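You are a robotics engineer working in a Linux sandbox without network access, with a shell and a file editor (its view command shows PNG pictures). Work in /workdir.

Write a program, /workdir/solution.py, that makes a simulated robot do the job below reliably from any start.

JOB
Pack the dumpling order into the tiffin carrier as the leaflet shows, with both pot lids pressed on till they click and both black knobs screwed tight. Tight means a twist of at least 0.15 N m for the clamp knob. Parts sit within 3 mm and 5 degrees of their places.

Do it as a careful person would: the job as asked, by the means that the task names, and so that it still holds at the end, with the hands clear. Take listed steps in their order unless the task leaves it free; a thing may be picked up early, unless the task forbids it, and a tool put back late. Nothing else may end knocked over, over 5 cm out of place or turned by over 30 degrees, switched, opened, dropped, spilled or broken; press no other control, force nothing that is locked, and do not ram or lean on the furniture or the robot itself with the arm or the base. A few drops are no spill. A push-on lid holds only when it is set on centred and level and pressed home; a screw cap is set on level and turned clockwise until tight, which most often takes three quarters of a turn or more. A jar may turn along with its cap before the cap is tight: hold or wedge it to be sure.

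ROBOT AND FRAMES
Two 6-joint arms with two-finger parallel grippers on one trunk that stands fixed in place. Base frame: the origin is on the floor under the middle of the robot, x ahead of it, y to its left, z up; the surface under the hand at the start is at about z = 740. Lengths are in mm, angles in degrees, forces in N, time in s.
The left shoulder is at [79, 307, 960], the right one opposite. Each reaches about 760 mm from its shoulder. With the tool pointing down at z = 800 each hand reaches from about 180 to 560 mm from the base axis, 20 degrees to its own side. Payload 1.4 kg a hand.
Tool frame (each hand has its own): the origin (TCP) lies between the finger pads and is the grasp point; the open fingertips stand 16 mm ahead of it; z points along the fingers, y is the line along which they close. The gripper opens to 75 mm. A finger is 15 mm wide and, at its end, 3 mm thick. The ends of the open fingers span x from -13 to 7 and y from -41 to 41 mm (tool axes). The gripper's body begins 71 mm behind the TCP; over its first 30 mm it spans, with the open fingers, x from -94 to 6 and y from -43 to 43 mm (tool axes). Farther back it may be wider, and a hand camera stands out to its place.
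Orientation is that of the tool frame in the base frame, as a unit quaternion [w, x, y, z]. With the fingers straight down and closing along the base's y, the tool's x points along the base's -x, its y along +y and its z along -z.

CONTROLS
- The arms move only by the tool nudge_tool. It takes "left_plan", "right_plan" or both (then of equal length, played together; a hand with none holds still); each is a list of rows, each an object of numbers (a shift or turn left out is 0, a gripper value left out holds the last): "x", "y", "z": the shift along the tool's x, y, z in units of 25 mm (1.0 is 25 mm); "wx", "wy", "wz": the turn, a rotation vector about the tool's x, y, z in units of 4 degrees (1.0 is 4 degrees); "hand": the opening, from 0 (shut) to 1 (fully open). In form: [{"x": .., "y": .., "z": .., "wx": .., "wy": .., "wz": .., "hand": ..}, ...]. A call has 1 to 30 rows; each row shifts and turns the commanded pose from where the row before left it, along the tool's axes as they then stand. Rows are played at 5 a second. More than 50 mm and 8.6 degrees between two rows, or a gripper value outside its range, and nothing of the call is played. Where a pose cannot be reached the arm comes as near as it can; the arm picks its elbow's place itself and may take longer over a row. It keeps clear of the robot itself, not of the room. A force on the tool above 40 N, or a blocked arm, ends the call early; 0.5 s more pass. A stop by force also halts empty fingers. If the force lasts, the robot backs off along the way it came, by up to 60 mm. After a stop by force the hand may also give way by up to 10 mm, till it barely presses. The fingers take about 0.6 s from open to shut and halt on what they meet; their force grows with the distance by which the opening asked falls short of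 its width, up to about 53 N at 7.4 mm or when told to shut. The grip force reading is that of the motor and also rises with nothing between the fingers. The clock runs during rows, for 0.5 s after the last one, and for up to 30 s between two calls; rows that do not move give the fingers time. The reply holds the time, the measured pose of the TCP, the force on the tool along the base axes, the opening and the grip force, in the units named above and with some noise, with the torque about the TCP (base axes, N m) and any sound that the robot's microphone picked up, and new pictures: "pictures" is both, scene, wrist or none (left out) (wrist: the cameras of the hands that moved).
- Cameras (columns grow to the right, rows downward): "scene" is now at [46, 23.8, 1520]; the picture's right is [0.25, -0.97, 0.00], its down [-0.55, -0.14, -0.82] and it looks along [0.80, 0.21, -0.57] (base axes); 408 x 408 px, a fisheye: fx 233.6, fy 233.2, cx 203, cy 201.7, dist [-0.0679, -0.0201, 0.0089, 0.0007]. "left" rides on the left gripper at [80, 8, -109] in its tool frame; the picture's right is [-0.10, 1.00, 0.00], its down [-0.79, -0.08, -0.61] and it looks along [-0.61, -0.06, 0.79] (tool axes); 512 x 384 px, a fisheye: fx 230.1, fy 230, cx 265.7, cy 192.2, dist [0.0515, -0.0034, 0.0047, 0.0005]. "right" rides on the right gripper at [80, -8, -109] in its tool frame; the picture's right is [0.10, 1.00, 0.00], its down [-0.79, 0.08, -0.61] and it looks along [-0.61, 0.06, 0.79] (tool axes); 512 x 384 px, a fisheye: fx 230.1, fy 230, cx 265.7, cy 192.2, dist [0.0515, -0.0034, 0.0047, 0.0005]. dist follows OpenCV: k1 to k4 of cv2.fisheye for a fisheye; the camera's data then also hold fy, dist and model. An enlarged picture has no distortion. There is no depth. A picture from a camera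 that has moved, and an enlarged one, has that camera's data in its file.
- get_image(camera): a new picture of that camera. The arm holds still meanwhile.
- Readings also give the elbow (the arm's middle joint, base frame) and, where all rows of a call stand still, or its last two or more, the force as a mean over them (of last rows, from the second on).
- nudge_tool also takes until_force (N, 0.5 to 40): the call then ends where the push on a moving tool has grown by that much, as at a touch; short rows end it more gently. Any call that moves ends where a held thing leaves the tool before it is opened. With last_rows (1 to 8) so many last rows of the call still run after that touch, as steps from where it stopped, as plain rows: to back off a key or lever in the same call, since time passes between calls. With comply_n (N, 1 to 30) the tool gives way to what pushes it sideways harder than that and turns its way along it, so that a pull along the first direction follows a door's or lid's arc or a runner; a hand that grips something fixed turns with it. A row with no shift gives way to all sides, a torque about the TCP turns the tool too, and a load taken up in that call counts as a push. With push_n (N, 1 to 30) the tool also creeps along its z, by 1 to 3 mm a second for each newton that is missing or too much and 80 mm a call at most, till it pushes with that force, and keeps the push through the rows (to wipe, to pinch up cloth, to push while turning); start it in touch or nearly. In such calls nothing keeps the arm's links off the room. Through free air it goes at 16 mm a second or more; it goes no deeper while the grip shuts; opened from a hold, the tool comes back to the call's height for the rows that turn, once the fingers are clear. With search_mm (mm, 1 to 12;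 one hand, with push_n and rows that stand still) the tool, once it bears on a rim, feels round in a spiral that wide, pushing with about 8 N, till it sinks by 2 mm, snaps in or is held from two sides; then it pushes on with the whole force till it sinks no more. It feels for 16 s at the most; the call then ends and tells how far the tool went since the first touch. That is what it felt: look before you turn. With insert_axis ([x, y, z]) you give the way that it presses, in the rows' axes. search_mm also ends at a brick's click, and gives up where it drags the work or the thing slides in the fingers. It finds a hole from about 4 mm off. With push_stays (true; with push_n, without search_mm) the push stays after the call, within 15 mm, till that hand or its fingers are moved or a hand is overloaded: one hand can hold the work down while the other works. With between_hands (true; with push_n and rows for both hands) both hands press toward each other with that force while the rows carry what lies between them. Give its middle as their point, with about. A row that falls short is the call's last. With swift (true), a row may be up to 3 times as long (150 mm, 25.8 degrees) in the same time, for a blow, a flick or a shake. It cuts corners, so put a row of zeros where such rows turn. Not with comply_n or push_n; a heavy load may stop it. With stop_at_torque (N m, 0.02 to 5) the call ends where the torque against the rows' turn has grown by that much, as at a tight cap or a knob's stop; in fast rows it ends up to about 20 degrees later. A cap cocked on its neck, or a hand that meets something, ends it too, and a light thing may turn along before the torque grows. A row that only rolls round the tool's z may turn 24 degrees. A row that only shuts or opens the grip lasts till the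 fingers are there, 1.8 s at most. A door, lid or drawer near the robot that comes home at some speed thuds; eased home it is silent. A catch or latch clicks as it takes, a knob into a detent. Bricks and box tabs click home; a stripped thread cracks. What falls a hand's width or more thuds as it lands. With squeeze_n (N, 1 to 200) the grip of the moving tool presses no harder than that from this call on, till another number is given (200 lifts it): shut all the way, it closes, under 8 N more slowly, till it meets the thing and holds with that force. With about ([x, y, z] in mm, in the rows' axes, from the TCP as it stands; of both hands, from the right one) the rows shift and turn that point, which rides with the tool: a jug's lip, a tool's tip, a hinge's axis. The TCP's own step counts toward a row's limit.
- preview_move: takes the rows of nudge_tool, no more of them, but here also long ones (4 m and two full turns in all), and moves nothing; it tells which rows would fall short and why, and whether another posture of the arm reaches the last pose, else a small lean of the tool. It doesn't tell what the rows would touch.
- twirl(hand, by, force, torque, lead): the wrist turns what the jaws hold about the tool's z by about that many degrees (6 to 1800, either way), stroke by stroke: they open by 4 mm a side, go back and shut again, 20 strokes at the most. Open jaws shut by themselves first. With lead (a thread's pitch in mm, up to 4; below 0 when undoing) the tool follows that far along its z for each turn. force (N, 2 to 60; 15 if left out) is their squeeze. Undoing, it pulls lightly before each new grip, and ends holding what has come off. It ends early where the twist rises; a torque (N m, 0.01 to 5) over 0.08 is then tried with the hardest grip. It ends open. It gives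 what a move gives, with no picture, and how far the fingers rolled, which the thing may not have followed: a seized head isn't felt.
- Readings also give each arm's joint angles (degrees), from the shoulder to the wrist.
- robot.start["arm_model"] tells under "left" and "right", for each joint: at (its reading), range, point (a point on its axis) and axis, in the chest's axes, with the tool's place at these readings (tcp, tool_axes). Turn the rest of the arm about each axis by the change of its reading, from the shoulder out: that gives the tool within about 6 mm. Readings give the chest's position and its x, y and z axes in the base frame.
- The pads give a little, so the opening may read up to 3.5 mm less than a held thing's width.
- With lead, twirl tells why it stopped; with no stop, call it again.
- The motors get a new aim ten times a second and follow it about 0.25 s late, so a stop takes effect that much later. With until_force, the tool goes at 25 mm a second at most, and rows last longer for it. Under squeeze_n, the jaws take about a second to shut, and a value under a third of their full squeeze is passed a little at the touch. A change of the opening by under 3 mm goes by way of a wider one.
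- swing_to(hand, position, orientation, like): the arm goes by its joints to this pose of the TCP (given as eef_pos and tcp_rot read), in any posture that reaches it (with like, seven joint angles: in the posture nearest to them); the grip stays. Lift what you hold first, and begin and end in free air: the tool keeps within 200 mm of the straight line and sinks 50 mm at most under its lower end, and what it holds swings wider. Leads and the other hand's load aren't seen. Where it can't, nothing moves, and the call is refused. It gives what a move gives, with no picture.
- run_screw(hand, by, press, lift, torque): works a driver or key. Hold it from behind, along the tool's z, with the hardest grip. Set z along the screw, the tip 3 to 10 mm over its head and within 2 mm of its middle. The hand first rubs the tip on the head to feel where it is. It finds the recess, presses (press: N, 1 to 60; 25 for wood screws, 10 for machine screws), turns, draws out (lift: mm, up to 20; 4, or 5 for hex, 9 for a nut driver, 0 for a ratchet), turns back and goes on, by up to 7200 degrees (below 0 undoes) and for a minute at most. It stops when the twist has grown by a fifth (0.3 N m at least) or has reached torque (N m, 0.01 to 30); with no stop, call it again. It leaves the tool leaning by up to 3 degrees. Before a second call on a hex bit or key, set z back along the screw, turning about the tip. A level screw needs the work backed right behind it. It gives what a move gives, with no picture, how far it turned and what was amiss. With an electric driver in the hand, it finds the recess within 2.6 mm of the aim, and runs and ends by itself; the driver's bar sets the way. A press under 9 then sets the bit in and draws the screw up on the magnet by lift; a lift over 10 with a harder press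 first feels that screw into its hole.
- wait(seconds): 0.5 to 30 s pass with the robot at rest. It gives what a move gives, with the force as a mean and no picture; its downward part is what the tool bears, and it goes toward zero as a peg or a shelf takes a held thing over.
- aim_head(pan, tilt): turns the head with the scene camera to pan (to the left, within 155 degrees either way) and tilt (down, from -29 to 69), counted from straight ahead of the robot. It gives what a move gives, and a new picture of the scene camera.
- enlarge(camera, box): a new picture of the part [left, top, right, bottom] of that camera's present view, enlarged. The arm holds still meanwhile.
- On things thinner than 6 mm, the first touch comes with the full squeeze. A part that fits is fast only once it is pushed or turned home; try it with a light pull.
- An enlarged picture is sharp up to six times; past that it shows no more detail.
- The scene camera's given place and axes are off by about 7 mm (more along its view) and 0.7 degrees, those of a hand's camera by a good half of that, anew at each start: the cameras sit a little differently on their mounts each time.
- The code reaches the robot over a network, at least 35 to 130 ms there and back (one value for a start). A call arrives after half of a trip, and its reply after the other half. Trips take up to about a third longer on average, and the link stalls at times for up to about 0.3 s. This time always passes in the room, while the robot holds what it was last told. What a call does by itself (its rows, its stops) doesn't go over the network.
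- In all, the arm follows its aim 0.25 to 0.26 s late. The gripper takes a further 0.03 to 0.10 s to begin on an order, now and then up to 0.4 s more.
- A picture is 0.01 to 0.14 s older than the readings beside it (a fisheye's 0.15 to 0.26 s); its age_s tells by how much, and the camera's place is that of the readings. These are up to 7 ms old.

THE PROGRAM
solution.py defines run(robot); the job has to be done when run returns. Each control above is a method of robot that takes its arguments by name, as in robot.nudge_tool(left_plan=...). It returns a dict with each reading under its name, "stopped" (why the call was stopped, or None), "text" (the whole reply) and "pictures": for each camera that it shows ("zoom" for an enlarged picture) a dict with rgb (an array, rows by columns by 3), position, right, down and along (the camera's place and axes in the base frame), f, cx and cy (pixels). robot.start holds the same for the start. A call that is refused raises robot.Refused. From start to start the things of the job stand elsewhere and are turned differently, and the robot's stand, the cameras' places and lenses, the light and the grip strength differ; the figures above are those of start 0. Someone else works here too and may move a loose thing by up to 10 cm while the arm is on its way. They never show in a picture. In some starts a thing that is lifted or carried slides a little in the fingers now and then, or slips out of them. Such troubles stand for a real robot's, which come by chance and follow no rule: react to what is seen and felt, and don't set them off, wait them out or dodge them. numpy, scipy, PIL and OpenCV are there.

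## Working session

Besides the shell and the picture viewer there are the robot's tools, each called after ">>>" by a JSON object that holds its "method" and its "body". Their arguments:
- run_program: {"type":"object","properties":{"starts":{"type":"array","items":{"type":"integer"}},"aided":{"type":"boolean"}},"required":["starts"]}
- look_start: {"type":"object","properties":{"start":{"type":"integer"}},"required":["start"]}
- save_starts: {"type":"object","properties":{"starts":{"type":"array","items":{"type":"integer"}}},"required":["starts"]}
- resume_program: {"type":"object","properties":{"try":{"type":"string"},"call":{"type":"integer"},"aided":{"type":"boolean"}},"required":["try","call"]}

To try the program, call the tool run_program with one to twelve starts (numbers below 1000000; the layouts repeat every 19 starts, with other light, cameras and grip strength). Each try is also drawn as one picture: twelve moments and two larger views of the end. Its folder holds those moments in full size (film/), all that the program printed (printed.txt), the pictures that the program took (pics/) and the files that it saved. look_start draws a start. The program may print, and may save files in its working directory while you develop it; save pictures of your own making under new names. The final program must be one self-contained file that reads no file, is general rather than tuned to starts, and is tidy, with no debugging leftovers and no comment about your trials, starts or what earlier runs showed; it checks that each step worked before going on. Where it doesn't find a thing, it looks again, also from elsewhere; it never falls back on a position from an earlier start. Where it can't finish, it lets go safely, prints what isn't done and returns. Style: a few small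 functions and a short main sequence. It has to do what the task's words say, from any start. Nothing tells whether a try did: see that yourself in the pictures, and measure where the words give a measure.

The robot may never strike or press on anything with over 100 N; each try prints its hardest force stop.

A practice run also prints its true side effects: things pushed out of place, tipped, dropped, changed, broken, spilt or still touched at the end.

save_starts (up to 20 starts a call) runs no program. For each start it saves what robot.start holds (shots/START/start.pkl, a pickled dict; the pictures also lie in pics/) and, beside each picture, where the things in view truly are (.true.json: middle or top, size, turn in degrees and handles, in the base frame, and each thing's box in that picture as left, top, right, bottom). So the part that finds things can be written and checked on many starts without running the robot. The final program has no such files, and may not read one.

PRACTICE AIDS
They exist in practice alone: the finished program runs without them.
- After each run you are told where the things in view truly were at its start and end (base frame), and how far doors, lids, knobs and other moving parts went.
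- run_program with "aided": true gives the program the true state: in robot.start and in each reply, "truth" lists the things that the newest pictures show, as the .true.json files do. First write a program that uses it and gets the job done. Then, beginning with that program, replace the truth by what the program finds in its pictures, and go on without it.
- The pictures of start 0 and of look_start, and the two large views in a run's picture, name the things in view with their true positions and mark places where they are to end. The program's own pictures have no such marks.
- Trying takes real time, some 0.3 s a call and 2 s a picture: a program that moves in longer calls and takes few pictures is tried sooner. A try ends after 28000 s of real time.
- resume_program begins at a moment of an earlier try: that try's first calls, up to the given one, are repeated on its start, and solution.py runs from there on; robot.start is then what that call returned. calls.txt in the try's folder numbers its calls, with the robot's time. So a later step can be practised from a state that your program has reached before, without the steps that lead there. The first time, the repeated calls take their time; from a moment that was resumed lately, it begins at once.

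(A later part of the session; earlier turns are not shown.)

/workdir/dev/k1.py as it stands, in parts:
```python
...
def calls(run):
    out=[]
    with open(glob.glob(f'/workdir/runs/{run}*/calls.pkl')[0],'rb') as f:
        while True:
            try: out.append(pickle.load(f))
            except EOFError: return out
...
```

```bash
cd /workdir; cat src/g*
```

```text
# ---------------------------------------------------------------- grasps, and ways to carry things

# pick: the tool on the thing as it lies; hold: the same once the closing fingers have drawn it in line.
Grasp = collections.namedtuple("Grasp", "pick hold opening cost")
Way = collections.namedtuple("Way", "arm grasp goal cost")
NEAR, WIDE = 2.0, 10.0      # clearance where the hand has looked, and on its way
KNOB_OPENING, STEP = 40.0, 4    # how wide the fingers go round a knob, and the finest turn they give it
# For things gripped from above: their width, and how high the fingertips stay above their foot.
TOP_GRIPS = {"parcel": (28, 7.5), "pot": (38, 9), "dish": (35, 9), "lid": (45, 2), "knob": (26, 3.5), "cover": (23, 4.5),
             "tipped parcel": (18, 11)}


def attitude(yaw=0, pitch=0, lean=0):
    """Tool axes: pitched about the line along which the fingers close, and that line leaning."""
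    return rot(0, 0, yaw) @ rot(lean, 0, 0) @ rot(0, -pitch, 0) @ DOWN


def from_above(kind, x, R):
    width, floor = TOP_GRIPS[kind]
    tips = box((-7, 7), (-width / 2 - 3, width / 2 + 3), [5]) @ R.T
    return backed(pose((x, 0, floor - tips[:, 2].min()), R), 11)


def tin_grasps():
    """One long wall between the fingers; a leaning hand reaches farther, and tips the empty tin up as it shuts."""
    for side, flip, x, pitch, lean in itertools.product(
            (0, 180), (0, 180), (0, -20, 20, -32, 32, -55, 55), (0, -10, 10, -20, 20, -32, 32, 45), (0, 10, 20, 30, 38, 44)):
        rim, depth = flat(0, 0, 0, side) @ pose((x, -41, TIN_HEIGHT)), min(25, 28 * np.cos(np.radians(lean)))
        hold, slant = backed(pose(R=attitude(flip, pitch)), 16 - depth), depth * np.tan(np.radians(lean))
        yield Grasp(rim @ pose(R=rot(lean, 0, 0)) @ pose((0, -slant / 2, 0)) @ hold, rim @ hold, max(18, slant + 10),
                    abs(x) / 40 + abs(pitch) / 25 + (lean / 25) ** 2)


def handle_grasps():
    """Across the bar; near its end and with the very fingertips to reach farthest."""
    for yaw, (x, ahead), pitch, lean in itertools.product(
            (0, 180), ((0, 4), (-15, 4), (15, 4), (-24, 7), (24, 7)), (0, -15, 15, -30, 30), range(-72, 73, 8)):
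        hold = backed(pose((x, 0, BAR), attitude(yaw, pitch, lean)), ahead)
        yield Grasp(hold, hold, 28, abs(x) / 20 + (ahead - 4) / 3 + abs(pitch) / 25 + (lean / 45) ** 2)


def long_grasps(kind, offsets):
    """Across a parcel or the cover's ridge; fingers that come askew turn it as they shut, unless they meet its end."""
    manners = [(askew, 0, 11) for askew in (0, -20, 20, -35, 35, -45, 45)] + [(0, lean, 5) for lean in (0, -7, 7)]
    for yaw, x, pitch, (askew, lean, spare) in itertools.product(
            (0, 180), offsets, (0, -10, 10, -20, 20, -30, 30, 38, 45), manners):
        if "parcel" in kind and x and abs(askew) > 20:
            continue
        hold, a = from_above(kind, x, attitude(yaw, pitch)), np.radians(abs(askew))
        pick = flat(x, 0, 0, askew) @ flat(-x, 0, 0) @ from_above(kind, x, attitude(yaw, pitch, lean))
        yield Grasp(pick, hold, (TOP_GRIPS[kind][0] + 18 * np.sin(a)) / np.cos(a) + spare,
                    abs(x) / (112 if kind == "cover" else 14) + (pitch / 25) ** 2 + max(pitch, 0) / 50
                    + abs(askew) / 15 + abs(lean) / 4 + (11 - spare) / 4)


def round_grasps(kind):
    for yaw, pitch in itertools.product(range(0, 360, 15), (0, -10, 10, -20, 20, 30, 38, 44, 49)):
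        hold = from_above(kind, 0, attitude(yaw, pitch))
        yield Grasp(hold, hold, TOP_GRIPS[kind][0] + 12, abs(pitch) / 15)


@functools.lru_cache(None)
def grasps(kind):
    """All grasps of a kind of thing, as one Grasp of arrays."""
    family = (tin_grasps() if "tin" in kind else handle_grasps() if kind == "handle"
              else long_grasps(kind, (0, -14, 14)) if "parcel" in kind
              else long_grasps(kind, (0, -25, 25, -55, 55)) if kind == "cover" else round_grasps(kind))
    return Grasp(*map(np.array, zip(*family)))


def clearance(world, arm, q, width, ignore, load=None):
    """For each set of joint angles, how far the arm and its load (points in the tool frame) keep from everything."""
    forearm, wrist, tool = arm.model(q)
    hand = np.vstack([hand_shape(round(width)).cloud(7), CAMERA_SHAPE.cloud(9)])
    parts = [(forearm, FOREARM_SHAPE.cloud(20), 12), (wrist, WRIST_SHAPE.cloud(20), 12),
             (tool, hand, .04 * norm(hand, axis=1) - .7)] + [(tool, load, 0)] * (load is not None)
    points = np.concatenate([apply(T, cloud) for T, cloud, _ in parts], 1)
    cells, z = cells_of(points), points[..., 2] + NEAR - 1
    gaps = np.maximum(z - world.ground[cells], np.minimum(z - TABLE, world.leeway[cells]))
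    low = points[..., 2] < TABLE + ROD_TOP + 35
    some, least = points[low], gaps[low]
    for thing in world.things:
        corners = apply(thing.T, thing.shape.corners)
        near = ((some > corners.min(0) - 30) & (some < corners.max(0) + 30)).all(1)
        if thing is not ignore and near.any():
            least[near] = np.minimum(least[near], thing.distance(some[near]))
    gaps[low] = least
    return (gaps - np.concatenate([np.broadcast_to(play, len(cloud)) for _, cloud, play in parts])).min(1)


def way_out(world, arm, T, width, ignore, load=None, least=-2.0):
    """How far the hand must draw back from T (straight up, with a load) to be in the open; None if it can't."""
    steps = np.arange(0, 200, 8.0)
    poses = backed(T, steps) if load is None else shifted(T, np.outer(steps, UP))
    q = arm.joints(poses)
    blocked = (arm.room(poses) < min(least, 0)) | (clearance(world, arm, q, width, ignore) < least)
    count = np.argmax(np.r_[blocked, True])
    if count > 4:
        gaps = clearance(world, arm, q[4:count], width, None if load is None else ignore, load)
        free = gaps > (WIDE + 1 if count < 20 else np.clip(gaps[-1] - 1, NEAR + 2, WIDE + 1))     # as beside the wall
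        return steps[4 + free.argmax()] if free.any() else None


def load_of(thing, hold):
    return apply(inv(hold), thing.shape.cloud(9))


def strain(arm, T):
    """A cost for poses near the end of the arm's reach."""
    room = np.minimum(arm.room(T), arm.room(shifted(T, 32 * UP)))
    return np.where(room > 1, (np.maximum(16 - room, 0) / 9) ** 2, np.inf)


def likeness(poses, T):
    """1 for poses that are the same as T, falling to 0 for those that are some cm or 30 degrees from it."""
    return np.exp(-(((poses - T)[..., :3, :] * (2, 2, 2, 1 / 40)) ** 2).sum((-1, -2)))


def find_way(world, thing, goals, upright=False, tries=250):
    """The easiest arm, grasp and goal (of poses, each with a cost) for carrying the thing in one go."""
    family, start = grasps(thing.kind), thing.T
    poses, extra = map(np.array, zip(*goals))
    tools = poses @ family.hold[:, None]
    exact = poses[0, 2, 3] > TABLE + 1 and not thing.shape.big      # a steep hand can't see well how it holds these
    usable = tilt_of(family.hold) > 180 - (1 if upright else 90 if not exact else 22 if thing.kind == "parcel" else 31)
    if thing.parent or is_aloft(thing):
        usable &= abs(family.pick - family.hold).max((1, 2)) < 1e-6
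    costs = np.full((len(world.arms), *tools.shape[:2]), np.inf)
    for table, arm in zip(costs, world.arms):
        first = family.cost + strain(arm, start @ family.pick) + .3 * (arm is not world.busy)
        rows = np.isfinite(first) & usable
        table[rows] = first[rows, None] + extra + strain(arm, tools[rows])
    order, picks = costs.copy(), set()      # what is like something that didn't fit is tried later
    for _ in range(tries):
        a, g, k = np.unravel_index(order.argmin(), order.shape)
        if np.isinf(order[a, g, k]):
            return None
        arm, grasp = world.arms[a], Grasp(*(column[g] for column in family))
        if (a, g) not in picks and not can_stop(world, arm, thing, start, grasp.pick, grasp):
            order[a] += .3 * likeness(family.pick, grasp.pick)[:, None]
            order[a, g] = np.inf
        elif can_stop(world, arm, thing, poses[k], grasp.hold, grasp._replace(opening=release_width(thing))):
            return Way(arm, grasp, k, costs[a, g, k])
        else:
            like = likeness(tools, tools[g, k])
            order[a] += .3 * like / (1.001 - like) + .05 * (norm(poses[:, :3, 3] - poses[k, :3, 3], axis=1) < 1)
            order[a, g, k] = np.inf
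            picks.add((a, g))


def release_width(thing):
    return TOP_GRIPS[thing.kind][0] + 5 if thing.kind in TOP_GRIPS else 24 if thing.kind == "handle" else 12


def can_stop(world, arm, thing, T, tool, grasp):
    """Whether the hand gets to and from the thing at T, both empty and with it."""
    with thing.supposed(T):
        return all(way_out(world, arm, T @ tool, grasp.opening, thing, load, NEAR)
                   for load in (None, load_of(thing, grasp.hold)))


def free_spots(world, thing, reserved=()):
    """Places on the table with room round them for the thing, those near it and within easy reach first."""
    others = [other for other in world.things if other is not thing]
    room = np.where(world.ground > TABLE, 0, distance_from(others + list(reserved)))
    room[:int((world.bounds[0] + 10 - CORNER[0]) / CELL)] = 0
    yaws = range(0, 180, 15 if thing.shape.big else 45) if thing.shape.period else [0]
    spots = np.array([flat(0, 0, TABLE, yaw) for yaw in yaws])
    spots = shifted(spots[:, None], box(np.arange(world.bounds[0] + 25, 720, 12), np.arange(-480, 520, 12), [0])).reshape(-1, 4, 4)
    space = room[cells_of(apply(spots, thing.shape.cloud(12)))].min(1)
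    x, y = spots[:, :2, 3].T
    costs = (norm(spots[:, :2, 3] - thing.at[:2], axis=1) / 150 + np.maximum(np.hypot(x - 60, abs(y) - 300) - 470, 0) / 20
             + np.maximum(32 - space, 0) / 8 + np.maximum(world.bounds[0] + 50 - x, 0) / 20)
    costs[space < 16] = np.inf
    while np.isfinite(costs.min()):
        best = spots[costs.argmin()]
        yield best
        costs[(norm(spots[:, :2, 3] - best[:2, 3], axis=1) < 30) & (spots[:, :2, 0] @ best[:2, 0] > .9)] = np.inf


def alike(thing, T):
    """The poses in which the thing looks as it does at T."""
    return [T @ flat(0, 0, 0, yaw) for yaw in range(0, 360, thing.shape.period or 15)]


def rake_strokes(thing):
    """Tool poses with the shut fingers hooked over the thing's far side, each with the way to pull and a cost.

    A short hook comes down on the far edge; a full one clears it.
    """
    cloud = thing.shape.cloud(4) @ thing.T[:3, :3].T
    for heading, aside in itertools.product(range(-50, 51, 10), range(-60, 61, 15)):
        axes = rot(0, 0, heading)
        ahead, across, up = (cloud @ axes).T
        askew = abs(wrap(heading - yaw_of(thing.T), 90)) * bool(thing.shape.period)
        for tilt, roll, short in itertools.product((40, 46, 52, 57), (-90, 90), (0, .8)):
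            if ((abs(across - aside) < 3) & (up > 8)).any():
                beyond = ahead + (1 - short) * (up - 2) * np.tan(np.radians(tilt + 8))
                tip = thing.at + axes @ (beyond[(abs(across - aside) < 9) & (up > 8)].max() + 4, aside, 4.5)
                yield (backed(pose(tip, attitude(heading, tilt) @ rot(0, 0, roll)), 16), -axes[:, 0],
                       3 * abs(aside) / thing.shape.size + askew / 20 + tilt / 20 + short)


def find_rake(world, thing):
    """The arm, its pose and its stroke for raking the thing nearer; None if there is none."""
    room = distance_from([other for other in world.things if other is not thing])
    cloud, options = apply(thing.T, thing.shape.cloud(12)), []
    for (tool, way, cost), length in itertools.product(rake_strokes(thing), (130, 100, 70)):
        swept = cloud + np.arange(20, length + 15, 10)[:, None, None] * way
        if room[cells_of(swept)].min() > 10:
            options.append((tool, length * way, cost - length / 40))
    if options:
        tools, strokes, costs = map(np.array, zip(*options))
        costs = np.array([costs + strain(arm, tools) + strain(arm, shifted(tools, strokes)) for arm in world.arms])
        for a, k in zip(*np.unravel_index(costs.argsort(None)[:min(200, np.isfinite(costs).sum())], costs.shape)):
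            arm, path = world.arms[a], shifted(tools[k], np.linspace(0, strokes[k], 8))
            if clearance(world, arm, arm.joints(path), 0, thing).min() > NEAR:
                return arm, tools[k], strokes[k]


def find_stroke(world, knob):
    """The arm and its poses on the knob, a STEP apart, for the longest easy clockwise stroke."""
    options = []
    for arm, pitch in itertools.product(world.arms, (0, 8, 15)):
        holds = shifted(np.array([from_above("knob", 0, attitude(-yaw, pitch)) for yaw in range(0, 520, STEP)]), 2.5 * UP)
        free = clearance(world, arm, arm.joints(knob.T @ holds), KNOB_OPENING, knob) > NEAR
        costs = np.where(free, strain(arm, knob.T @ holds), np.inf) + pitch / 15
        options += [(costs[k:k + count].max() + 120 / count, arm, holds[k:k + count])
                    for k in range(0, 360 // STEP, 2) for count in (39, 31, 23, 15)]
    for cost, arm, holds in sorted(options, key=lambda option: option[0]):
        if np.isfinite(cost) and way_out(world, arm, knob.T @ holds[0], KNOB_OPENING, knob):
            return arm, holds
    raise Setback("no hand gets at the knob")


def kept_level(arm, q):
    """Joint angles much like these, along which the hand tilts no more than from the first to the last."""
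    T = arm.model(q)[2]
    ups = np.einsum("nij,nj->ni", T[:, :3, :3], unit(np.linspace(T[0, 2, :3], T[-1, 2, :3], len(q))))
    return within_limits(arm.joints(shifted(T, 0, np.degrees(np.cross(ups, UP)))), 1.5)


def route(world, arm, end, width):
    """Joint angles that take the arm and its load from where it is to end, round everything."""
    held, start = arm.held, arm.target
    in_hand = inv(arm.hand.T) @ held.T if held else None
    load = load_of(held, inv(in_hand)) if held else None
    ends = np.array([start, end])
    margin = min(WIDE, clearance(world, arm, ends, width, held, load).min() - 2)

    def vias(q):
        T = arm.model(q)[2]
        inward = unit(np.r_[np.array([60, 300 * SIDES[arm.side]]) - T[:2, 3], 0])
        shifts = [up * UP + pull * inward for up in (20, 0, 50, 90, 130, 170, 230) for pull in (0, 50, 110, 180)]
        return within_limits(arm.joints(shifted(T, np.array(shifts))))

    def leg(i, j, step):
        q = sweep(stops[i], stops[j], step)
        return kept_level(arm, np.vstack([stops[i], q]))[1:] if held else q

    @functools.lru_cache(None)
    def room(i, j):
        q = leg(i, j, 1.2)
        if held:
            path, usual = arm.model(q)[2] @ in_hand, arm.model(ends)[2] @ in_hand
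            if (tilt_of(path).max() > tilt_of(usual).max() + (15 if held.kind in ("pot", "dish") else 35)
                    or path[:, 0, 3].min() < min(world.bounds[0] + 10, usual[:, 0, 3].min() - 15)):
                return -np.inf
        return clearance(world, arm, q, width, held, load).min() - 6 * (min(i, j) > 1)

    stops = np.vstack([ends, vias(start), vias(end)])
    places = np.c_[arm.model(stops)[2][:, :3, 3], stops]
    lengths, half = norm(places[:, None] - places, axis=-1), len(stops) // 2 + 1
    pairs = sorted(itertools.product(range(2, half), range(half, len(stops))),
                   key=lambda ij: lengths[0, ij[0]] + lengths[ij] + lengths[ij[1], 1])
    for least, (i, j) in itertools.product((margin, min(margin, 4)), pairs):
        if room(0, i) > least and room(j, 1) > least and room(i, j) > least:
            legs = [leg(a, b, 3 if held else 4.5) for a, b in ((0, i), (i, j), (j, 1))]
            return np.vstack([np.vstack([q, q[-1]]) for q in legs])
    raise Setback("no free path for the %s hand" % arm.side)


# ---------------------------------------------------------------- where the carrier is packed

def plate_gap(path, thing):
    """How near the frame's plate comes to the thing on its way through these poses."""
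    points = apply(inv(np.array(path)), apply(thing.T, thing.shape.cloud(12)))
    return norm(np.maximum(abs(points[..., :2]) - (75, 9.3), 0), axis=-1).min() - 31


def plan_station(world, frame):
    """A path for the frame to a place that both hands reach from above, and the things in its way."""
    options, start = [], frame.T
    yaw = yaw_of(start) + wrap(90 - yaw_of(start), 180)
    nearest = max(world.bounds[0] + 42, 370)
    for x, y, turn in itertools.product(np.arange(nearest, max(nearest, 430) + 1, 15), range(-30, 31, 15), (0, .5, .85)):
        end = flat(x, y, TABLE, yaw)
        via = flat(start[0, 3] + turn * (x - start[0, 3]), start[1, 3], TABLE, yaw) if turn else start
        path = between(start, via, 12, 2) + between(via, end, 12, 2)
        blockers = [thing for thing in world.things if thing is not frame and not thing.parent and (
            plate_gap(path, thing) < min(14, plate_gap([start], thing) - 3)
            or plate_gap([end], thing) < (14 if thing.shape.big else 36))]
        cost = sum(6 if thing.shape.big else 1 for thing in blockers) + abs(y) / 30 + max(x - 400, 0) / 40 + turn / 5
        options.append((cost, path, blockers))
    return min(options, key=lambda option: option[0])[1:]


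def rod_grasp(world, arm, frame, path):
    """How this hand holds the rod on its side all along the path, in the frame's axes."""
    poses, x = np.array([frame.T] + path[::3] + path[-1:]), ROD * SIDES[arm.side] * np.sign(frame.T[1, 0])
    options = []
    for heading, pitch in itertools.product(range(0, 61, 10), range(20, 76, 5)):
        hold = backed(pose((x, 0, 112), attitude(-np.sign(frame.T[1, 0]) * 90 - SIDES[arm.side] * heading, pitch)), 2)
        options.append((strain(arm, poses @ hold).max() + pitch / 40 + abs(heading - 25) / 40, hold))
    for cost, hold in sorted(options, key=lambda option: option[0]):
        if (np.isfinite(cost) and way_out(world, arm, frame.T @ hold, 30, frame, least=NEAR)
                and clearance(world, arm, arm.joints(poses @ hold), 30, frame).min() > WIDE):
            return hold
    raise Setback("the %s hand can't reach its rod" % arm.side)


def seats(thing, x, z):
    """The poses, relative to its holder, in which the thing may be set down at x and z, each with a cost."""
    if thing.kind != "parcel":
        return [(T, 0) for T in alike(thing, flat(x, 0, z))]
    return [(T @ pose(R=rot(roll, pitch, 0)), (abs(roll) + abs(pitch)) / 8)
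            for T in alike(thing, flat(x, 0, z, 90)) for roll in (0, -6, 6) for pitch in (0, -5, 5)]
```

```bash
cd /workdir; cat src/d* src/f*
```

```text
# ---------------------------------------------------------------- finding things on the table

# For each kind: how many there are; the look, length and width of the patch it makes, and the heights that this spans.
KIT = {"blue tin": (1, "blue", 166, 80, (0, 34)), "yellow tin": (1, "yellow", 166, 80, (0, 34)),
       "red tin": (1, "red", 166, 80, (0, 34)), "cover": (1, "cream", 166, 80, (3, 3)),
       "parcel": (6, "leaf", 67, 27, (3, 13)), "pot": (2, "sauce", 33, 33, (21, 21)),
       "dish": (1, "dish", 33, 33, (5, 20)), "lid": (2, "green", 45, 45, (1, 9)),
       "handle": (1, "wood", 68, 17, (36, 36)), "frame": (1, "plain", 200, 70, (4, 4)),
       "knob": (2, "dark", 25, 25, (4, 13)), "tipped parcel": (0, "leaf", 67, 16, (3, 25))}
CELL, CORNER, CELLS = 2.0, np.array([220.0, -640.0]), (370, 710)     # the grid of the top view


def level(shift, turn):
    """The freedom (see fit) of a thing that lies flat."""
    return np.array([shift, shift, 0, 0, 0, turn])


def is_aloft(thing):
    """Whether a loose thing lies on something else."""
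    return not thing.parent and thing.at[2] > TABLE + TIN_FLOOR + 1


def patch(length, width, yaw, smear, size):
    """A template: a rounded rectangle, turned by yaw and drawn out along x as a height is in the top view."""
    rim = outline(length, width, width / 2 if length == width else width / 4, 0) @ rot(0, 0, yaw).T
    cells = np.vstack([rim + (s * smear / 2, 0, 0) for s in (-1, 1)])[:, 1::-1] / CELL + size // 2
    return cv2.fillConvexPoly(np.zeros((size, size), np.float32), cv2.convexHull(cells.round().astype(np.int32)), 1)


def strongest_line(image):
    """The nearly level line across the image where it rises most, as its row at each column."""
    rise = np.clip(ndimage.gaussian_filter1d(image, 1.5, axis=0, order=1), 0, .03)
    columns = np.arange(image.shape[1])
    lines = np.arange(20, len(image) - 20)[:, None, None] + np.outer(np.linspace(-.05, .05, 21), columns - columns.mean())
    totals = rise[lines.round().astype(int), columns].sum(-1)
    return lines[np.unravel_index(totals.argmax(), totals.shape)]


def mosaic(views, points):
    """The colours at the points, each from the view that has it farthest inside, all at one exposure."""
    rgb, depth = np.zeros(points.shape, np.float32), np.zeros(points.shape[:2])
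    for view in views:
        uv = view.pixels(points)
        colours, inside = view.colours(uv) * view.grey, np.minimum(uv, view.size - uv).min(-1) * view.shows(points, 0)
        both = (inside > 2) & (depth > 2)
        if both.sum() > 200:
            colours *= np.median((rgb[both] + 1) / (colours[both] + 1), 0)
        rgb[inside > depth], depth = colours[inside > depth], np.maximum(inside, depth)
    return rgb, depth > 0


def lighting(value, bare):
    """The smooth brightness of the bare table."""
    u, v = np.indices(CELLS) / 400
    terms = np.dstack([u ** i * v ** j for i in range(3) for j in range(5 - i)])
    A, b = terms[bare][::9], np.log(value[bare][::9] + .01)
    smooth = np.median(b)
    for spread in (.25, .15, .1, .06, .05, .05):
        weight = 1 / (1 + ((b - smooth) / spread) ** 2) ** 2
        factors = np.linalg.solve(A.T * weight @ A + np.eye(A.shape[1]) * .003, A.T @ (weight * b))
        smooth = A @ factors
    return np.exp(np.clip(terms @ factors, -.6, .6))


def cells_of(points):
    """The grid's cells under the points, as an index."""
    cells = np.clip(((points[..., :2] - CORNER) / CELL).round().astype(int), 0, np.subtract(CELLS, 1))
    return cells[..., 0], cells[..., 1]


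def distance_from(things, eye=np.array([0, 0, 1e7])):
    """For each cell, how far it is from those that the things hide from the eye."""
    mask = np.zeros(CELLS, np.uint8)
    mask[0, 0] = 1
    for thing in things:
        for points, *_ in thing.shape.blocks:
            rays = apply(thing.T, points) - eye
            cells = np.c_[cells_of(eye + rays * (TABLE - eye[2]) / rays[:, 2:])[::-1]]
            cv2.fillConvexPoly(mask, cv2.convexHull(cells.astype(np.int32)), 1)
    return CELL * cv2.distanceTransform(1 - mask, cv2.DIST_L2, 5)


class TopView:
    """One camera's views laid out on the table's plane, in units of the table's own grey."""

    def __init__(self, views, bounds=None):
        self.views, self.eye = views, views[0].camera.at
        self.xy = np.moveaxis(np.indices(CELLS), 0, -1) * CELL + CORNER
        rgb, seen = mosaic(views, np.dstack([self.xy, np.full(CELLS, TABLE)]))
        middle = seen & (self.xy[..., 0] > 450) & (self.xy[..., 0] < 720) & (abs(self.xy[..., 1]) < 450)
        self.hsv = cv2.cvtColor(rgb / np.median(rgb[middle if middle.sum() > 999 else seen], 0), cv2.COLOR_RGB2HSV)
        self.bounds = front, wall = bounds or (
            CORNER[0] + CELL * strongest_line(-self.hsv[:150, 150:450, 1]).max() + 10,
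            CORNER[1] + CELL * (500 + strongest_line(self.hsv[120:280, 500:, 2].T).min()))
        self.table = (self.xy[..., 0] > front - 5) & (self.xy[..., 1] < wall + 5) & seen
        self.hsv[..., 2] /= lighting(self.hsv[..., 2], self.table & (self.evidence("plain") > .9)
                                     & (self.hsv[..., 1] < .1) & (self.xy[..., 0] < front + 480))

    def evidence(self, look):
        _, saturation, value = np.moveaxis(self.hsv, -1, 0)
        if look == "dish":
            return np.maximum(self.evidence("navy"), self.evidence("red") * .7)
        if look == "dark":
            return np.clip((.75 - value) / .15, 0, 1) * (saturation < .25)
        if look == "cream":
            return has_hue(self.hsv, look) * (value > .85) * (saturation < .3)
        if look == "plain":
            return np.clip((.12 - ndimage.morphological_gradient(ndimage.gaussian_filter(value, .7), 3)) / .06, 0, 1)
        return has_hue(self.hsv, look)

    def candidates(self, kind, z, taken):
        """Poses, best first, at which a thing of this kind may stand at height z."""
        count, look, length, width, (low, high) = KIT[kind]
        scale = (self.eye[2] - TABLE) / (self.eye[2] - z - (low + high) / 2)
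        evidence = np.float32(self.evidence(look) * (self.table & ~taken))
        yaws, size = np.arange(0, 180 if length > width else 1, 5), int((length * scale + 80) / CELL) | 1
        scores, around = [], np.maximum(evidence, self.hsv[..., 2] > 1.4)
        for yaw in yaws:
            inner, outer = (patch(length * scale + rim, width * scale + rim, yaw, .8 * (high - low), size)
                            for rim in (0, 16))
            scores.append(cv2.filter2D(evidence, -1, inner / inner.sum())
                          - .6 * cv2.filter2D(around, -1, (outer - inner) / (outer - inner).sum()))
        best, yaw = np.max(scores, 0), yaws[np.argmax(scores, 0)]
        for _ in range(count + 5):
            cell = np.unravel_index(best.argmax(), CELLS)
            if best[cell] < .2:
                return
            yield flat(*(self.eye[:2] + (self.xy[cell] - self.eye[:2]) / scale), z, yaw[cell])
            best[norm(self.xy - self.xy[cell], axis=-1) < .45 * (width + length / 2)] = 0

    def find(self, kind, count, known, z=TABLE, among=False):
        """Up to count more things of this kind, beside (or among) the known ones, each checked against its edges."""
        rated, taken = [], [thing for thing in known if not among or kind in thing.kind
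                            and (thing.at[2] > z - 9 or not thing.parent)]
        for T in self.candidates(kind, z, distance_from(taken, self.eye) == 0) if count else ():
            thing = Thing(kind, T)
            freedom = level(10, 10 * bool(thing.shape.period))
            share, seen = fit(self.views, [thing], known + [thing], {thing: freedom}, 10)[thing]
            for _ in range(2 * (.2 < share < .7)):
                share, seen = fit(self.views, [thing], known + [thing], {thing: freedom}, 14)[thing]
            twins = [other for other in known + [t for _, t in rated] if other.kind.split()[-1] == kind.split()[-1]]
            if share > .45 and seen > 12 and all(norm(thing.at - other.at) > 20 for other in twins):
                rated.append((share, thing))
            if sum(share > .7 for share, _ in rated) >= count:
                break
        return [thing for _, thing in sorted(rated, key=lambda pair: -pair[0])[:count]]

    def find_aslant(self, kind, stack):
        """A big thing that has fallen onto the stack and may lean, unless it is better seen lying on the table."""
        z, best, mark = TABLE + PLATE + TIN_HEIGHT * min(len(stack) - 1, 3) + 5, None, .5
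        for T in itertools.islice(self.candidates(kind, z, distance_from(stack, self.eye) > 70), 1):
            below = shifted(T, (T[:3, 3] - self.eye) * (z - TABLE) / (self.eye[2] - z))
            guesses = [(below, level(10, 10), .05)] + [
                (T @ pose((0, aside + roll / 3, abs(roll) / 3), rot(roll, 0, 0)), np.array([9, 9, 9, 9, 5, 7]), 0)
                for roll in (0, -18, 18, -36, 36) for aside in (0, -12, 12)]
            for guess, freedom, favour in guesses:
                thing = Thing(kind, guess)
                for reach in (16, 8, 4):
                    share, seen = fit(self.views, [thing], [thing], {thing: freedom}, reach)[thing]
                if share + favour > mark and seen > 40:
                    best, mark = thing, share + favour
        return [best] if best and is_aloft(best) else []

    def strangers(self, known):
        """The height of the wall and of whatever else is on the table, each as high as its patch allows."""
        odd = (abs(self.hsv[..., 2] - .95) > .33) | (self.hsv[..., 1] > .3) | (self.evidence("cream") > .9)
        odd = ndimage.binary_opening(odd & self.table & (distance_from(known, self.eye) > 10), np.ones((3, 3)))
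        labels, _ = ndimage.label(ndimage.binary_fill_holes(ndimage.binary_closing(odd, np.ones((9, 9)))))
        heights = np.where(self.xy[..., 1] > self.bounds[1], 1700, TABLE)
        for k, (rows, _) in enumerate(ndimage.find_objects(labels)):
            if (labels == k + 1).sum() > 100:
                heights[labels == k + 1] = TABLE + min(1.3 * CELL * (rows.stop - rows.start), 400)
        return heights


# ---------------------------------------------------------------- what is where

PARKED = np.array([0, -25, 85, 45, 0, 0.0])     # joint angles: raised, and out of the scene camera's sight
SCENE_PLAY = np.array([1.5, 1.5, 1.5, .15, .15, .15])
STACK = ("frame", "blue tin", "yellow tin", "red tin", "cover")


def slide(thing, across=.25, down=1.5):
    """The freedom (see fit) of a held thing. How far away a small one is can't be seen, so one way must be known."""
    most = max(across, down)
    if thing.kind == "handle":      # its round bar can roll between the fingers
        return np.array([most, .5, most, 2, .7 * most, .5])
    return np.array([most, .5, most, .3, most, .5] if thing.shape.big else [across, .35, down, .3, .7 * most, .5])


class World:
    """The things of the job as last seen, and the ways to look at them."""

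    def __init__(self, robot):
        self.robot, self.things, self.bounds, self.busy = robot, [], None, None
        self.first = None                       # the first top view, kept till every part in it is known
        self.packed = {}                        # the thing that each finished step has put in place
        self.turns = collections.Counter()      # how far each knob has been screwed
        self.snug = set()                       # the knobs that have begun to resist
        self.upright = set()                    # the parcels that are known to lie the right way up
        self.alarms = 0                         # how often the frame's way seemed blocked at the last moment
        self.arms = [Arm(robot, side) for side in SIDES]
        picture = robot.aim_head(pan=0, tilt=55)["pictures"]["scene"]
        self.head = Thing("camera", camera_pose(picture))
        self.whole = View(picture, self.head)

    def of_kind(self, kind):
        return [thing for thing in self.things if thing.kind.endswith(kind)]

    def loose(self, kind):
        return [thing for thing in self.of_kind(kind) if thing not in self.packed.values()]

    def hiders(self):
        return self.things + [part for arm in self.arms for part in arm.parts]

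    def missing(self):
        return {kind: KIT[kind][0] - len(self.of_kind(kind)) for kind in KIT if len(self.of_kind(kind)) < KIT[kind][0]}

    def stack(self):
        """The frame and the tins and cover on it, from the bottom up."""
        return sorted((thing for thing in self.things if thing.kind in STACK
                       and (thing.kind == "frame" or thing.parent in self.things)), key=lambda thing: thing.at[2])

    def forget(self, thing):
        self.things = [other for other in self.things if not other.rides_on(thing)]

    def survey(self):
        """Checks the known things and seeks the others with the scene camera; the arms must be parked."""
        places = [(x, y, TABLE + 10) for x in (430, 690) for y in (20, -210, -440, 250, 480)]
        views = [enlarged(self.robot, "scene", self.whole, np.array(p), 320) for p in places]
        top, known = TopView(views, self.bounds), {thing: level(2, 1) for thing in self.things if not thing.parent}
        self.review(top, fit(views, self.things, self.hiders(), {self.head: SCENE_PLAY, **known}, 5))
        self.seek(top)
        if not self.bounds:
            for _ in range(2):
                fit(views, self.things, self.things,
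                    {self.head: np.array([1, 1, 9, .7, .7, .1]), **{thing: level(20, 3) for thing in self.things}}, 3)
                top = TopView(views)
                self.seek(top)
            self.bounds, self.first, self.upright = top.bounds, top, set(self.of_kind("parcel"))
            self.chart()

    def chart(self):
        """Maps the wall and whatever on the table is not a known part."""
        if self.first:
            heights = self.first.strangers(self.things)
            self.ground = ndimage.maximum_filter(heights, 25)
            self.leeway = CELL * ndimage.distance_transform_edt(heights == TABLE) - 6
        if not self.missing():
            self.first = None

    def review(self, top, shares):
        """Forgets the loose things that are no longer where they were, and follows the carrier if it was moved."""
        stack = self.stack()
        for thing, (share, seen) in shares.items():
            if thing not in [*self.packed.values(), *stack[:len(stack) > 1]] and share < .4 and seen > 8:
                self.forget(thing)
        if len(stack) > 1 and shares[stack[-1]][0] < .35:
            others = [thing for thing in self.things if not thing.rides_on(stack[0])]
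            for found in top.find(stack[-1].kind, 1, others, stack[-1].at[2]):
                turn = yaw_of(stack[0].T) + wrap(yaw_of(found.T) - yaw_of(stack[0].T), 180)
                stack[0].T = flat(*found.at[:2], TABLE, turn)

    def seek(self, top):
        """Seeks what is missing: big things on top of the carrier, all on the bare table, then in tins."""
        for kind in self.missing() if self.bounds and not self.first and self.stack() else ():
            self.things += top.find_aslant(kind, self.stack()) if SHAPES[kind].big else []
        for kind, count in self.missing().items():
            self.things += top.find(kind, count, self.things)
        if self.bounds:
            self.things += top.find("tipped parcel", self.missing().get("parcel", 0), self.things)
        for foot in [TABLE] + [thing.at[2] for thing in self.stack()[1:]][-1:] if self.bounds else ():
            for kind, count in self.missing().items():
                z = foot + (LID_SEAT if kind == "lid" and foot > TABLE + 2 * TIN_HEIGHT else TIN_FLOOR)
                self.things += top.find(kind, count, self.things, z, among=True)
        self.chart()

    def look(self, arm, free={}, close=(), reach=6.0):
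        """Corrects the poses of the hand, of what it holds and of the free things. Returns how well each is seen.

        close: points and sizes for enlarged views, with which the scene camera looks too.
        """
        views = [arm.snap()] + [arm.snap(*spot) for spot in close]
        free = {arm.hand: arm.uncertainty(), **({arm.pads: slide(arm.held)} if arm.held else {}), **free}
        if arm.held and arm.held.shape.big:
            self.find_in_hand(arm, views[0])
        if close:
            views += [enlarged(self.robot, "scene", self.whole, np.mean([p for p, _ in close], 0), 280)]
            free[self.head] = SCENE_PLAY
        shown = [thing for thing in self.things if views[0].shows(apply(thing.T, thing.shape.corners[::5])).any()]
        loose = {thing: level(1, .5 * bool(thing.shape.period)) for thing in shown if not thing.parent}
        fit(views, shown, self.hiders(), free, reach)
        shares = fit(views, shown, self.hiders(), {**loose, **free}, 2)
        arm.learn(arm.q, arm.hand.T)
        for thing in loose:
            share, seen = shares[thing]
            if share < .2 and seen > 25 and norm(thing.at - arm.camera.at) < 320 and not is_aloft(thing):
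                self.follow_up(thing, views[0])
        return collections.defaultdict(lambda: (0, 0), shares)

    def find_in_hand(self, arm, view):
        """Seeks a held thing that isn't seen well at its place farther across and along the fingers."""
        start, best, mark = arm.pads.local, arm.pads.local, None
        for x, z in ((0, 0), (7, 0), (-7, 0), (14, 0), (-14, 0), (0, 7)):
            arm.pads.local = start @ pose((x, 0, z))
            share, seen = fit([view], [arm.held], self.hiders(), {arm.pads: slide(arm.held, 2, 2)}, 4)[arm.held]
            if mark is None:
                mark = share + .1
                if share > .65 or seen < 8:
                    break
            elif share > mark and seen > 8:
                best, mark = arm.pads.local, share
        arm.pads.local = best

    def follow_up(self, thing, view):
        """Seeks a thing that isn't seen at its place round about it, in this view and with the scene camera."""
        others = [other for other in self.hiders() if other is not thing]
        for view in (view, enlarged(self.robot, "scene", self.whole, thing.at, 380)):
            for found in TopView([view], self.bounds).find(thing.kind, 1, others):
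                if norm(found.at - thing.at) < 130:
                    thing.T = found.T
                    return

    def tell_lie(self, parcel, views):
        """Finds out whether a parcel lies on its bottom or on one of its sides."""
        others, rated = [other for other in self.hiders() if other is not parcel], []
        for (kind, yaw), x, y in itertools.product(
                (("parcel", 0), ("tipped parcel", 0), ("tipped parcel", 180)), (0, -14, 14), (0, -7, 7)):
            guess = Thing(kind, parcel.T @ flat(x, y, 0, yaw))
            for reach in (12, 5):
                share, _ = fit(views, [guess], others + [guess], {guess: level(8, 8)}, reach)[guess]
            rated.append((share + .12 * (kind == "parcel"), guess))
        share, best = max(rated, key=lambda pair: pair[0])
        if share < .4:
            self.forget(parcel)
            raise Setback("the parcel is not where it was")
        parcel.kind, parcel.shape, parcel.T = best.kind, best.shape, best.T

    def find_fingertips(self, arm):
        """Corrects where the camera sits on the hand."""
        tips = Thing("fingertips", arm.hand.T)
        tips.shape = fingertips_shape(arm.width)
        views = [arm.snap(), arm.snap(arm.hand.at, 120)]
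        return [fit(views, [tips], [], {arm.camera: np.array([4, 4, 4, 0, 0, 0])}, reach) for reach in (9, 3)][-1][tips]

    def find_bearings(self, arm):
        """Turns the hand's pose till the coloured things fall where its camera sees them."""
        view, start = arm.snap(), arm.hand.T
        hsv = cv2.cvtColor(view.rgb, cv2.COLOR_RGB2HSV)
        turns = np.array(list(itertools.product(range(-8, 9, 2), range(-12, 13, 2), range(-6, 7, 2))))
        backs = np.array([start @ inv(shifted(start, 0, turn)) for turn in turns])
        scores = -.002 * (turns ** 2).sum(1)
        for thing in self.things:
            _, look, length, width, heights = KIT[thing.kind]
            if look in ("red", "blue", "yellow", "leaf", "green"):
                seen = cv2.GaussianBlur(np.float32(has_hue(hsv, look)), (0, 0), 2)
                for rim, weight in ((-8, 1), (24, -.5)):
                    points = apply(thing.T, outline(length + rim, width + rim, 8, np.mean(heights), steps=3))
                    points = points @ backs[:, :3, :3].transpose(0, 2, 1) + backs[:, None, :3, 3]
                    u, v = np.moveaxis(np.clip(view.pixels(points), 0, view.size - 1).astype(int), -1, 0)
                    scores += weight * (seen[v, u] * view.shows(points)).mean(1)
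        arm.hand.T = shifted(start, 0, turns[scores.argmax()])
        for reach in (16, 6):
            shares = fit([view], self.things, self.hiders(), {arm.hand: np.array([8, 8, 8, 3, 3, 3])}, reach)
        arm.learn(arm.q, arm.hand.T)
        return agreement(shares)
```

```bash
cd /workdir; cat src/b*; python3 - <<'E'
import glob
for f in sorted(glob.glob('/workdir/runs/04[6-9]*/calls.txt')):
    C=[l.split() for l in open(f)]; t=[float(c[1]) for c in C]; out=[]
    for k in range(2,len(C)-5):
        if C[k][3]=='nudge_tool' and C[k-1][3]=='nudge_tool' and 5.65<t[k]-t[k-1]<5.95 and C[k+1][3]=='nudge_tool' and t[k-1]-t[k-2]<1.85 and C[k+2][3]=='nudge_tool':
            out.append((k+1,[round(t[j]-t[j-1],1) for j in range(k-1,k+6)]))
    print(f.split('/')[3],out)
E
```

```text
# ---------------------------------------------------------------- the shapes of the parts

# How an edge shows: its inner side has a hue (centre, half width, least saturation) or a brightness.
HUES = {"red": (0, 13, .35), "sauce": (20, 11, .4), "wood": (25, 10, .35), "yellow": (47, 11, .35),
        "leaf": (82, 22, .3), "green": (134, 20, .3), "blue": (207, 14, .3), "navy": (224, 14, .4),
        "cream": (42, 22, .1), "greenish": (110, 45, .15)}
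LOOKS = list(HUES) + ["light", "dark", "any"]


def outline(length, width, radius, z, x=0.0, steps=9):
    """Points round a level rectangle with rounded corners, anticlockwise."""
    points = []
    for k, (sx, sy) in enumerate([(1, 1), (-1, 1), (-1, -1), (1, -1)]):
        a = np.radians(90 * k + np.linspace(0, 90, steps))
        points.append(np.c_[x + sx * (length / 2 - radius) + radius * np.cos(a),
                            sy * (width / 2 - radius) + radius * np.sin(a), np.full(steps, z)])
    return np.vstack(points)


def circle(diameter, z, x=0.0):
    a = np.radians(np.arange(0, 360, 10))
    return np.c_[x + diameter / 2 * np.cos(a), diameter / 2 * np.sin(a), np.full(len(a), z)]


def turned(*profile, x=0.0):
    return np.vstack([circle(diameter, z, x) for diameter, z in profile])


def box(xs, ys, zs):
    return np.array(list(itertools.product(xs, ys, zs)), float)


class Shape:
    """Convex blocks (for hiding and clearance) and sampled edges (for matching with pictures)."""

    def __init__(self, period=180):
        self.period = period            # turn after which it looks the same; 0 for a round thing
        self.blocks, self.corners = [], np.zeros((0, 3))
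        self.edges = np.zeros((0, 15))  # point, tangent, two normals, tube radius, is a ring, look

    def _edge(self, a, b, n1, n2, radius, ring, look):
        count = max(1, round(norm(b - a) / 2.5))
        rest = np.r_[unit(b - a), n1, n2, radius, ring, LOOKS.index(look)]
        return [np.r_[a + (b - a) * (k + .5) / count, rest] for k in range(count)]

    def block(self, points):
        planes = np.unique(ConvexHull(points).equations.round(4), axis=0)
        middle = (points.min(0) + points.max(0)) / 2
        self.blocks.append((points, planes, middle, norm(points - middle, axis=1).max()))
        self.corners = np.vstack([self.corners, points])
        self.size = norm(self.corners, axis=1).max()
        self.big = self.size > 50
        return self

    @functools.lru_cache(None)
    def cloud(self, spacing):
        """Points all over the blocks' faces."""
        points = []
        for block, *_ in self.blocks:
            for corners in block[ConvexHull(block).simplices]:
                n = int(norm(corners - np.roll(corners, 1, 0), axis=1).max() / spacing) + 1
                points.append(np.array([(i, j, n - i - j) for i in range(n + 1) for j in range(n + 1 - i)]) @ corners / n)
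        points = np.vstack([self.corners] + points)
        return points[np.unique((points / spacing).round(), axis=0, return_index=True)[1]]

    def contour(self, points, look, where=lambda point: True):
        """The silhouette of the points' convex hull, from wherever it is seen."""
        hull, rows = ConvexHull(points), []
        for face, neighbours in enumerate(hull.neighbors):
            for k, other in enumerate(neighbours):
                n1, n2 = hull.equations[face, :3], hull.equations[other, :3]
                if other > face and n1 @ n2 < .9999:
                    rows += self._edge(*points[np.delete(hull.simplices[face], k)], n1, n2, 0, 0, look)
        self.edges = np.vstack([self.edges] + [row for row in rows if where(row)])
        return self

    def body(self, points, look):
        return self.block(points).contour(points, look)

    def ring(self, points, look, side=1, radius=0.0):
        """A level loop seen from above; what has the look lies inside it (side 1) or outside (-1)."""
        rows = []
        for a, b in zip(points, np.roll(points, -1, 0)):
            rows += self._edge(a, b, UP, side * np.cross(unit(b - a), UP), radius, 1, look)
        self.edges = np.vstack([self.edges] + rows)
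        return self


ROD, ROD_TOP = 96.0, 151.0              # from the middle to a rod or an eye; a rod's height
PLATE, TIN_HEIGHT, TIN_FLOOR, EYE_TOP, RIDGE, STRAP, BAR = 7.0, 36.0, 4.0, 27.6, 14.0, 5.0, 36.0
LID_SEAT, THREAD_TOP, KNOB_SEAT = 20.0, 138.5, 134.0     # a lid over its tin's foot; a knob loose and tight
BAYS, RINGS = (-50.0, 50.0, 0.0), (-55.0, 55.0)


def with_eyes(shape, diameter, low, high, rim=2.5, hole=6.8, look="light"):
    for x in (-ROD, ROD):
        shape.block(turned((diameter, low), (diameter, high), x=x)[::3]).ring(circle(hole, high, x), look, -1)
        shape.contour(turned((diameter, high - rim), (diameter, high), x=x), look, where=lambda p: abs(p[0]) > 91)
    return shape


def tin_shape(colour):
    shape = Shape().block(box((-80, 80), (-37, 37), (0, TIN_FLOOR)))
    outer, inner = outline(170, 84, 16, 0, steps=3), outline(165, 79, 13.5, 0, steps=3)
    for k in range(len(outer)):
        foot = np.vstack([outer[[k - 1, k]], inner[[k - 1, k]]])
        shape.block(np.vstack([foot, foot + TIN_HEIGHT * UP]))
    shape.contour(np.vstack([outline(167.3, 81.1, 15, z) for z in (0, 34.6)]), colour, where=lambda p: p[2] < 30)
    rim = outline(167.7, 81.6, 14.8, 34.6)
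    shape.ring(rim, colour, 1, -1.4).ring(rim, "dark", 1, 1.4)
    return with_eyes(shape, 18.6, EYE_TOP - 3, EYE_TOP)


def frame_shape():
    shape = Shape().block(np.vstack([outline(212, 80.5, 31, z, steps=4) for z in (0, PLATE)]))
    shape.ring(outline(212, 80.5, 31, 4), "light")
    for x in (-ROD, ROD):
        rod = turned((5.8, PLATE), (5.8, ROD_TOP - 2.5), (4, ROD_TOP - .3), x=x)
        shape.block(rod[::3]).contour(rod, "any")
    return shape


def cover_shape():
    shape = Shape().block(np.vstack([outline(170, 84, 16, z, steps=3) for z in (0, 2.5)]))
    shape.block(box((-75, 75), (-11.5, 11.5), (2.5, RIDGE))).ring(outline(166.3, 80.4, 14.6, 2.7), "light")
    shape.contour(np.vstack([outline(170.5, 85, 16.5, z) for z in (.5, 3)]), "dark")
    return with_eyes(shape, 18.3, 0, 2.5)


def handle_shape():
    shape = Shape().block(box((-88, 88), (-8.8, 8.8), (0, STRAP))).block(box((-51, 51), (-2.5, 2.5), (STRAP, 38.3)))
    shape.contour(box((-86, 86), (-8.8, 8.8), (STRAP - .3, STRAP)), "any", where=lambda p: abs(p[0]) < 85)
    shape.body(turned((14.4, -34), (14.4, 34))[:, ::-1] + (0, 0, BAR), "wood")
    return with_eyes(shape, 21.1, 0, STRAP, rim=.3, hole=8.8, look="any")


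def parcel_shape(width=27.7, tipped=False):
    """A parcel, squeezed to this width; or lying on its side, with its bottom toward y."""
    layers = [(64, 22, 3, 0), (67.4, 27, 3, 4), (67, 27.7, 3, 8), (62, 26.5, 3, 12), (51, 20.6, 3, 14.5)]
    layers += [(24, 12, 3, 16.3)] * tipped
    coarse, fine = (np.vstack([outline(*layer, steps=steps) for layer in layers]) * (1, width / 27.7, 1) for steps in (2, 3))
    lie = pose((0, 8.2, 14), rot(90, 0, 0)) if tipped else np.eye(4)
    return Shape(360 if tipped else 180).block(apply(lie, coarse)).contour(apply(lie, fine), "greenish")


def round_shape(look, *profile, sunk=0.0):
    """A turned part; sunk lowers its block's top below a ring that is seen there."""
    points = turned(*profile)
    shape = Shape(0).contour(points, look)
    return shape.block(np.minimum(points, (99, 99, profile[-1][1] - sunk))[::3])


SHAPES = {
    "frame": frame_shape(), "blue tin": tin_shape("blue"), "yellow tin": tin_shape("yellow"),
    "red tin": tin_shape("red"), "cover": cover_shape(), "handle": handle_shape(), "parcel": parcel_shape(),
    "tipped parcel": parcel_shape(tipped=True),
    "pot": round_shape("any", (33.3, 0), (38.2, 9), (38.2, 22), sunk=1).ring(circle(33.8, 21.6), "sauce"),
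    "dish": round_shape("navy", (25.5, 0), (35, 10), (35, 20), sunk=2.5).ring(circle(30.2, 18.2), "red"),
    "lid": round_shape("greenish", (44.7, 0), (45, 9), (44, 10)),
    "knob": round_shape("dark", (18.7, 0), (25.7, 6), (25.7, 14)),
}


@functools.lru_cache(None)
def hand_shape(width):
    """The gripper in its tool frame, opened to this width."""
    shape = Shape().block(box((-94, 6), (-43, 43), (-101, -71))).block(box((-76, -12), (-32, 32), (-195, -101)))
    tip, knee, root = box((-7, 7), (0, 3), [16]), box((-22, 8), (0, 7), [-12]), box((-70, 8), (0, 26), [-71])
    for side, piece in itertools.product((-1, 1), (np.vstack([tip, knee]), np.vstack([knee, root]))):
        shape.block((piece + (0, width / 2, 0)) * (1, side, 1))
    return shape


CAMERA_SHAPE = Shape().block(box((62, 98), (-25, 25), (-130, -94))).block(box((-12, 62), (-17, 17), (-132, -102)))
FOREARM_SHAPE, WRIST_SHAPE = (Shape().block(box(xs, (-32, 32), zs))
                              for xs, zs in (((-30, 275), (20, 92)), ((-30, 104), (-35, 45))))


def fingertips_shape(width):
    """The outline of the two fingertips as their camera sees it."""
    tip = np.vstack([box((-2.7, 7.9), (-1, 1.6), [11.6]), box((-20.6, 8), [-.7], [-8]), box((-8, 8), [5.1], [-8])])
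    shape = Shape().block(box((-40, 40), (-40, 40), (0, 1)))
    for side in (-1, 1):
        shape.contour((tip + (0, width / 2, 0)) * (1, side, 1), "dark", where=lambda p: p[2] > -7)
    return shape


class Thing:
    """A part, hand or camera, with its pose relative to what carries it (None: the room)."""
    margin = 0.7                        # how far round it edges count as hidden

    def __init__(self, kind, T, parent=None):
        self.kind, self.shape, self.parent, self.local = kind, SHAPES.get(kind), None, T
        self.attach(parent)

    @property
    def T(self):
        return self.parent.T @ self.local if self.parent else self.local

    @T.setter
    def T(self, T):
        T = inv(self.parent.T) @ T if self.parent else T
        self.local = pose(T[:3, 3], rot(rotvec(T)))

    @property
    def at(self):
        return self.T[:3, 3]

    def attach(self, parent):
        T = self.T
        self.parent = parent
        self.T = T

    @contextlib.contextmanager
    def supposed(self, T):
        """Has it at T for the time being."""
        local, self.T = self.local, T
        try:
            yield
        finally:
            self.local = local

    def rides_on(self, other):
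        return self is other or bool(self.parent and self.parent.rides_on(other))

    def may_hide(self, other, eye):
        sights = np.array([self.at, other.at]) - eye
        ranges = norm(sights, axis=1)
        sizes = np.array([self.shape.size, other.shape.size]) / ranges
        return sizes.max() >= 1 or np.arccos(min(sights[0] @ sights[1] / ranges.prod(), 1)) < np.arcsin(sizes).sum()

    def hides(self, points, eye, margin=-0.8):
        """Which of the points it hides from the eye."""
        back = inv(self.T)
        points, eye = apply(back, points), apply(back, eye)
        rays, hidden = eye - points, np.zeros(len(points), bool)
        for _, planes, middle, radius in self.shape.blocks:
            t = np.clip(((middle - points) * rays).sum(1) / (rays * rays).sum(1), 0, 1)
            near = np.flatnonzero(norm(points + t[:, None] * rays - middle, axis=1) < radius + margin + 1)
            if len(near):
                out = points[near] @ planes[:, :3].T + planes[:, 3] - margin
                rate = rays[near] @ planes[:, :3].T + 1e-12
                enter = np.where(rate < 0, -out / rate, 0).max(1)
                hidden[near] |= enter < np.where(rate > 0, -out / rate, 1).min(1)
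        return hidden

    def distance(self, points):
        """About how far each point lies outside it."""
        points = apply(inv(self.T), points)
        return np.min([(points @ planes[:, :3].T + planes[:, 3]).max(1) for _, planes, _, _ in self.shape.blocks], 0)


046_start133 []
047_start133 []
048_start140 [(412, [1.8, 5.7, 1.8, 1.2, 1.0, 1.7, 3.4]), (961, [1.2, 5.8, 1.2, 1.2, 1.1, 1.2, 1.2])]
048_start141 []
048_start142 []
048_start144 [(384, [1.6, 5.9, 1.6, 1.2, 1.3, 1.9, 3.3]), (459, [1.8, 5.8, 1.7, 1.3, 1.0, 2.1, 4.1])]
049_start137 [(329, [1.8, 5.8, 1.9, 1.2, 1.2, 1.9, 3.3]), (879, [1.3, 5.8, 1.5, 5.0, 0.1, 1.4, 5.0])]
049_start143 [(325, [1.8, 5.8, 2.6, 2.3, 0.1, 0.1, 0.1]), (382, [1.5, 5.8, 1.8, 1.1, 1.0, 1.8, 3.6]), (461, [1.7, 5.8, 1.2, 0.9, 1.2, 1.0, 1.2])]
049_start146 []
049_start149 [(281, [1.7, 5.8, 1.8, 1.1, 1.2, 2.0, 3.2]), (495, [1.7, 5.9, 1.5, 1.2, 1.1, 1.8, 3.6])]
```

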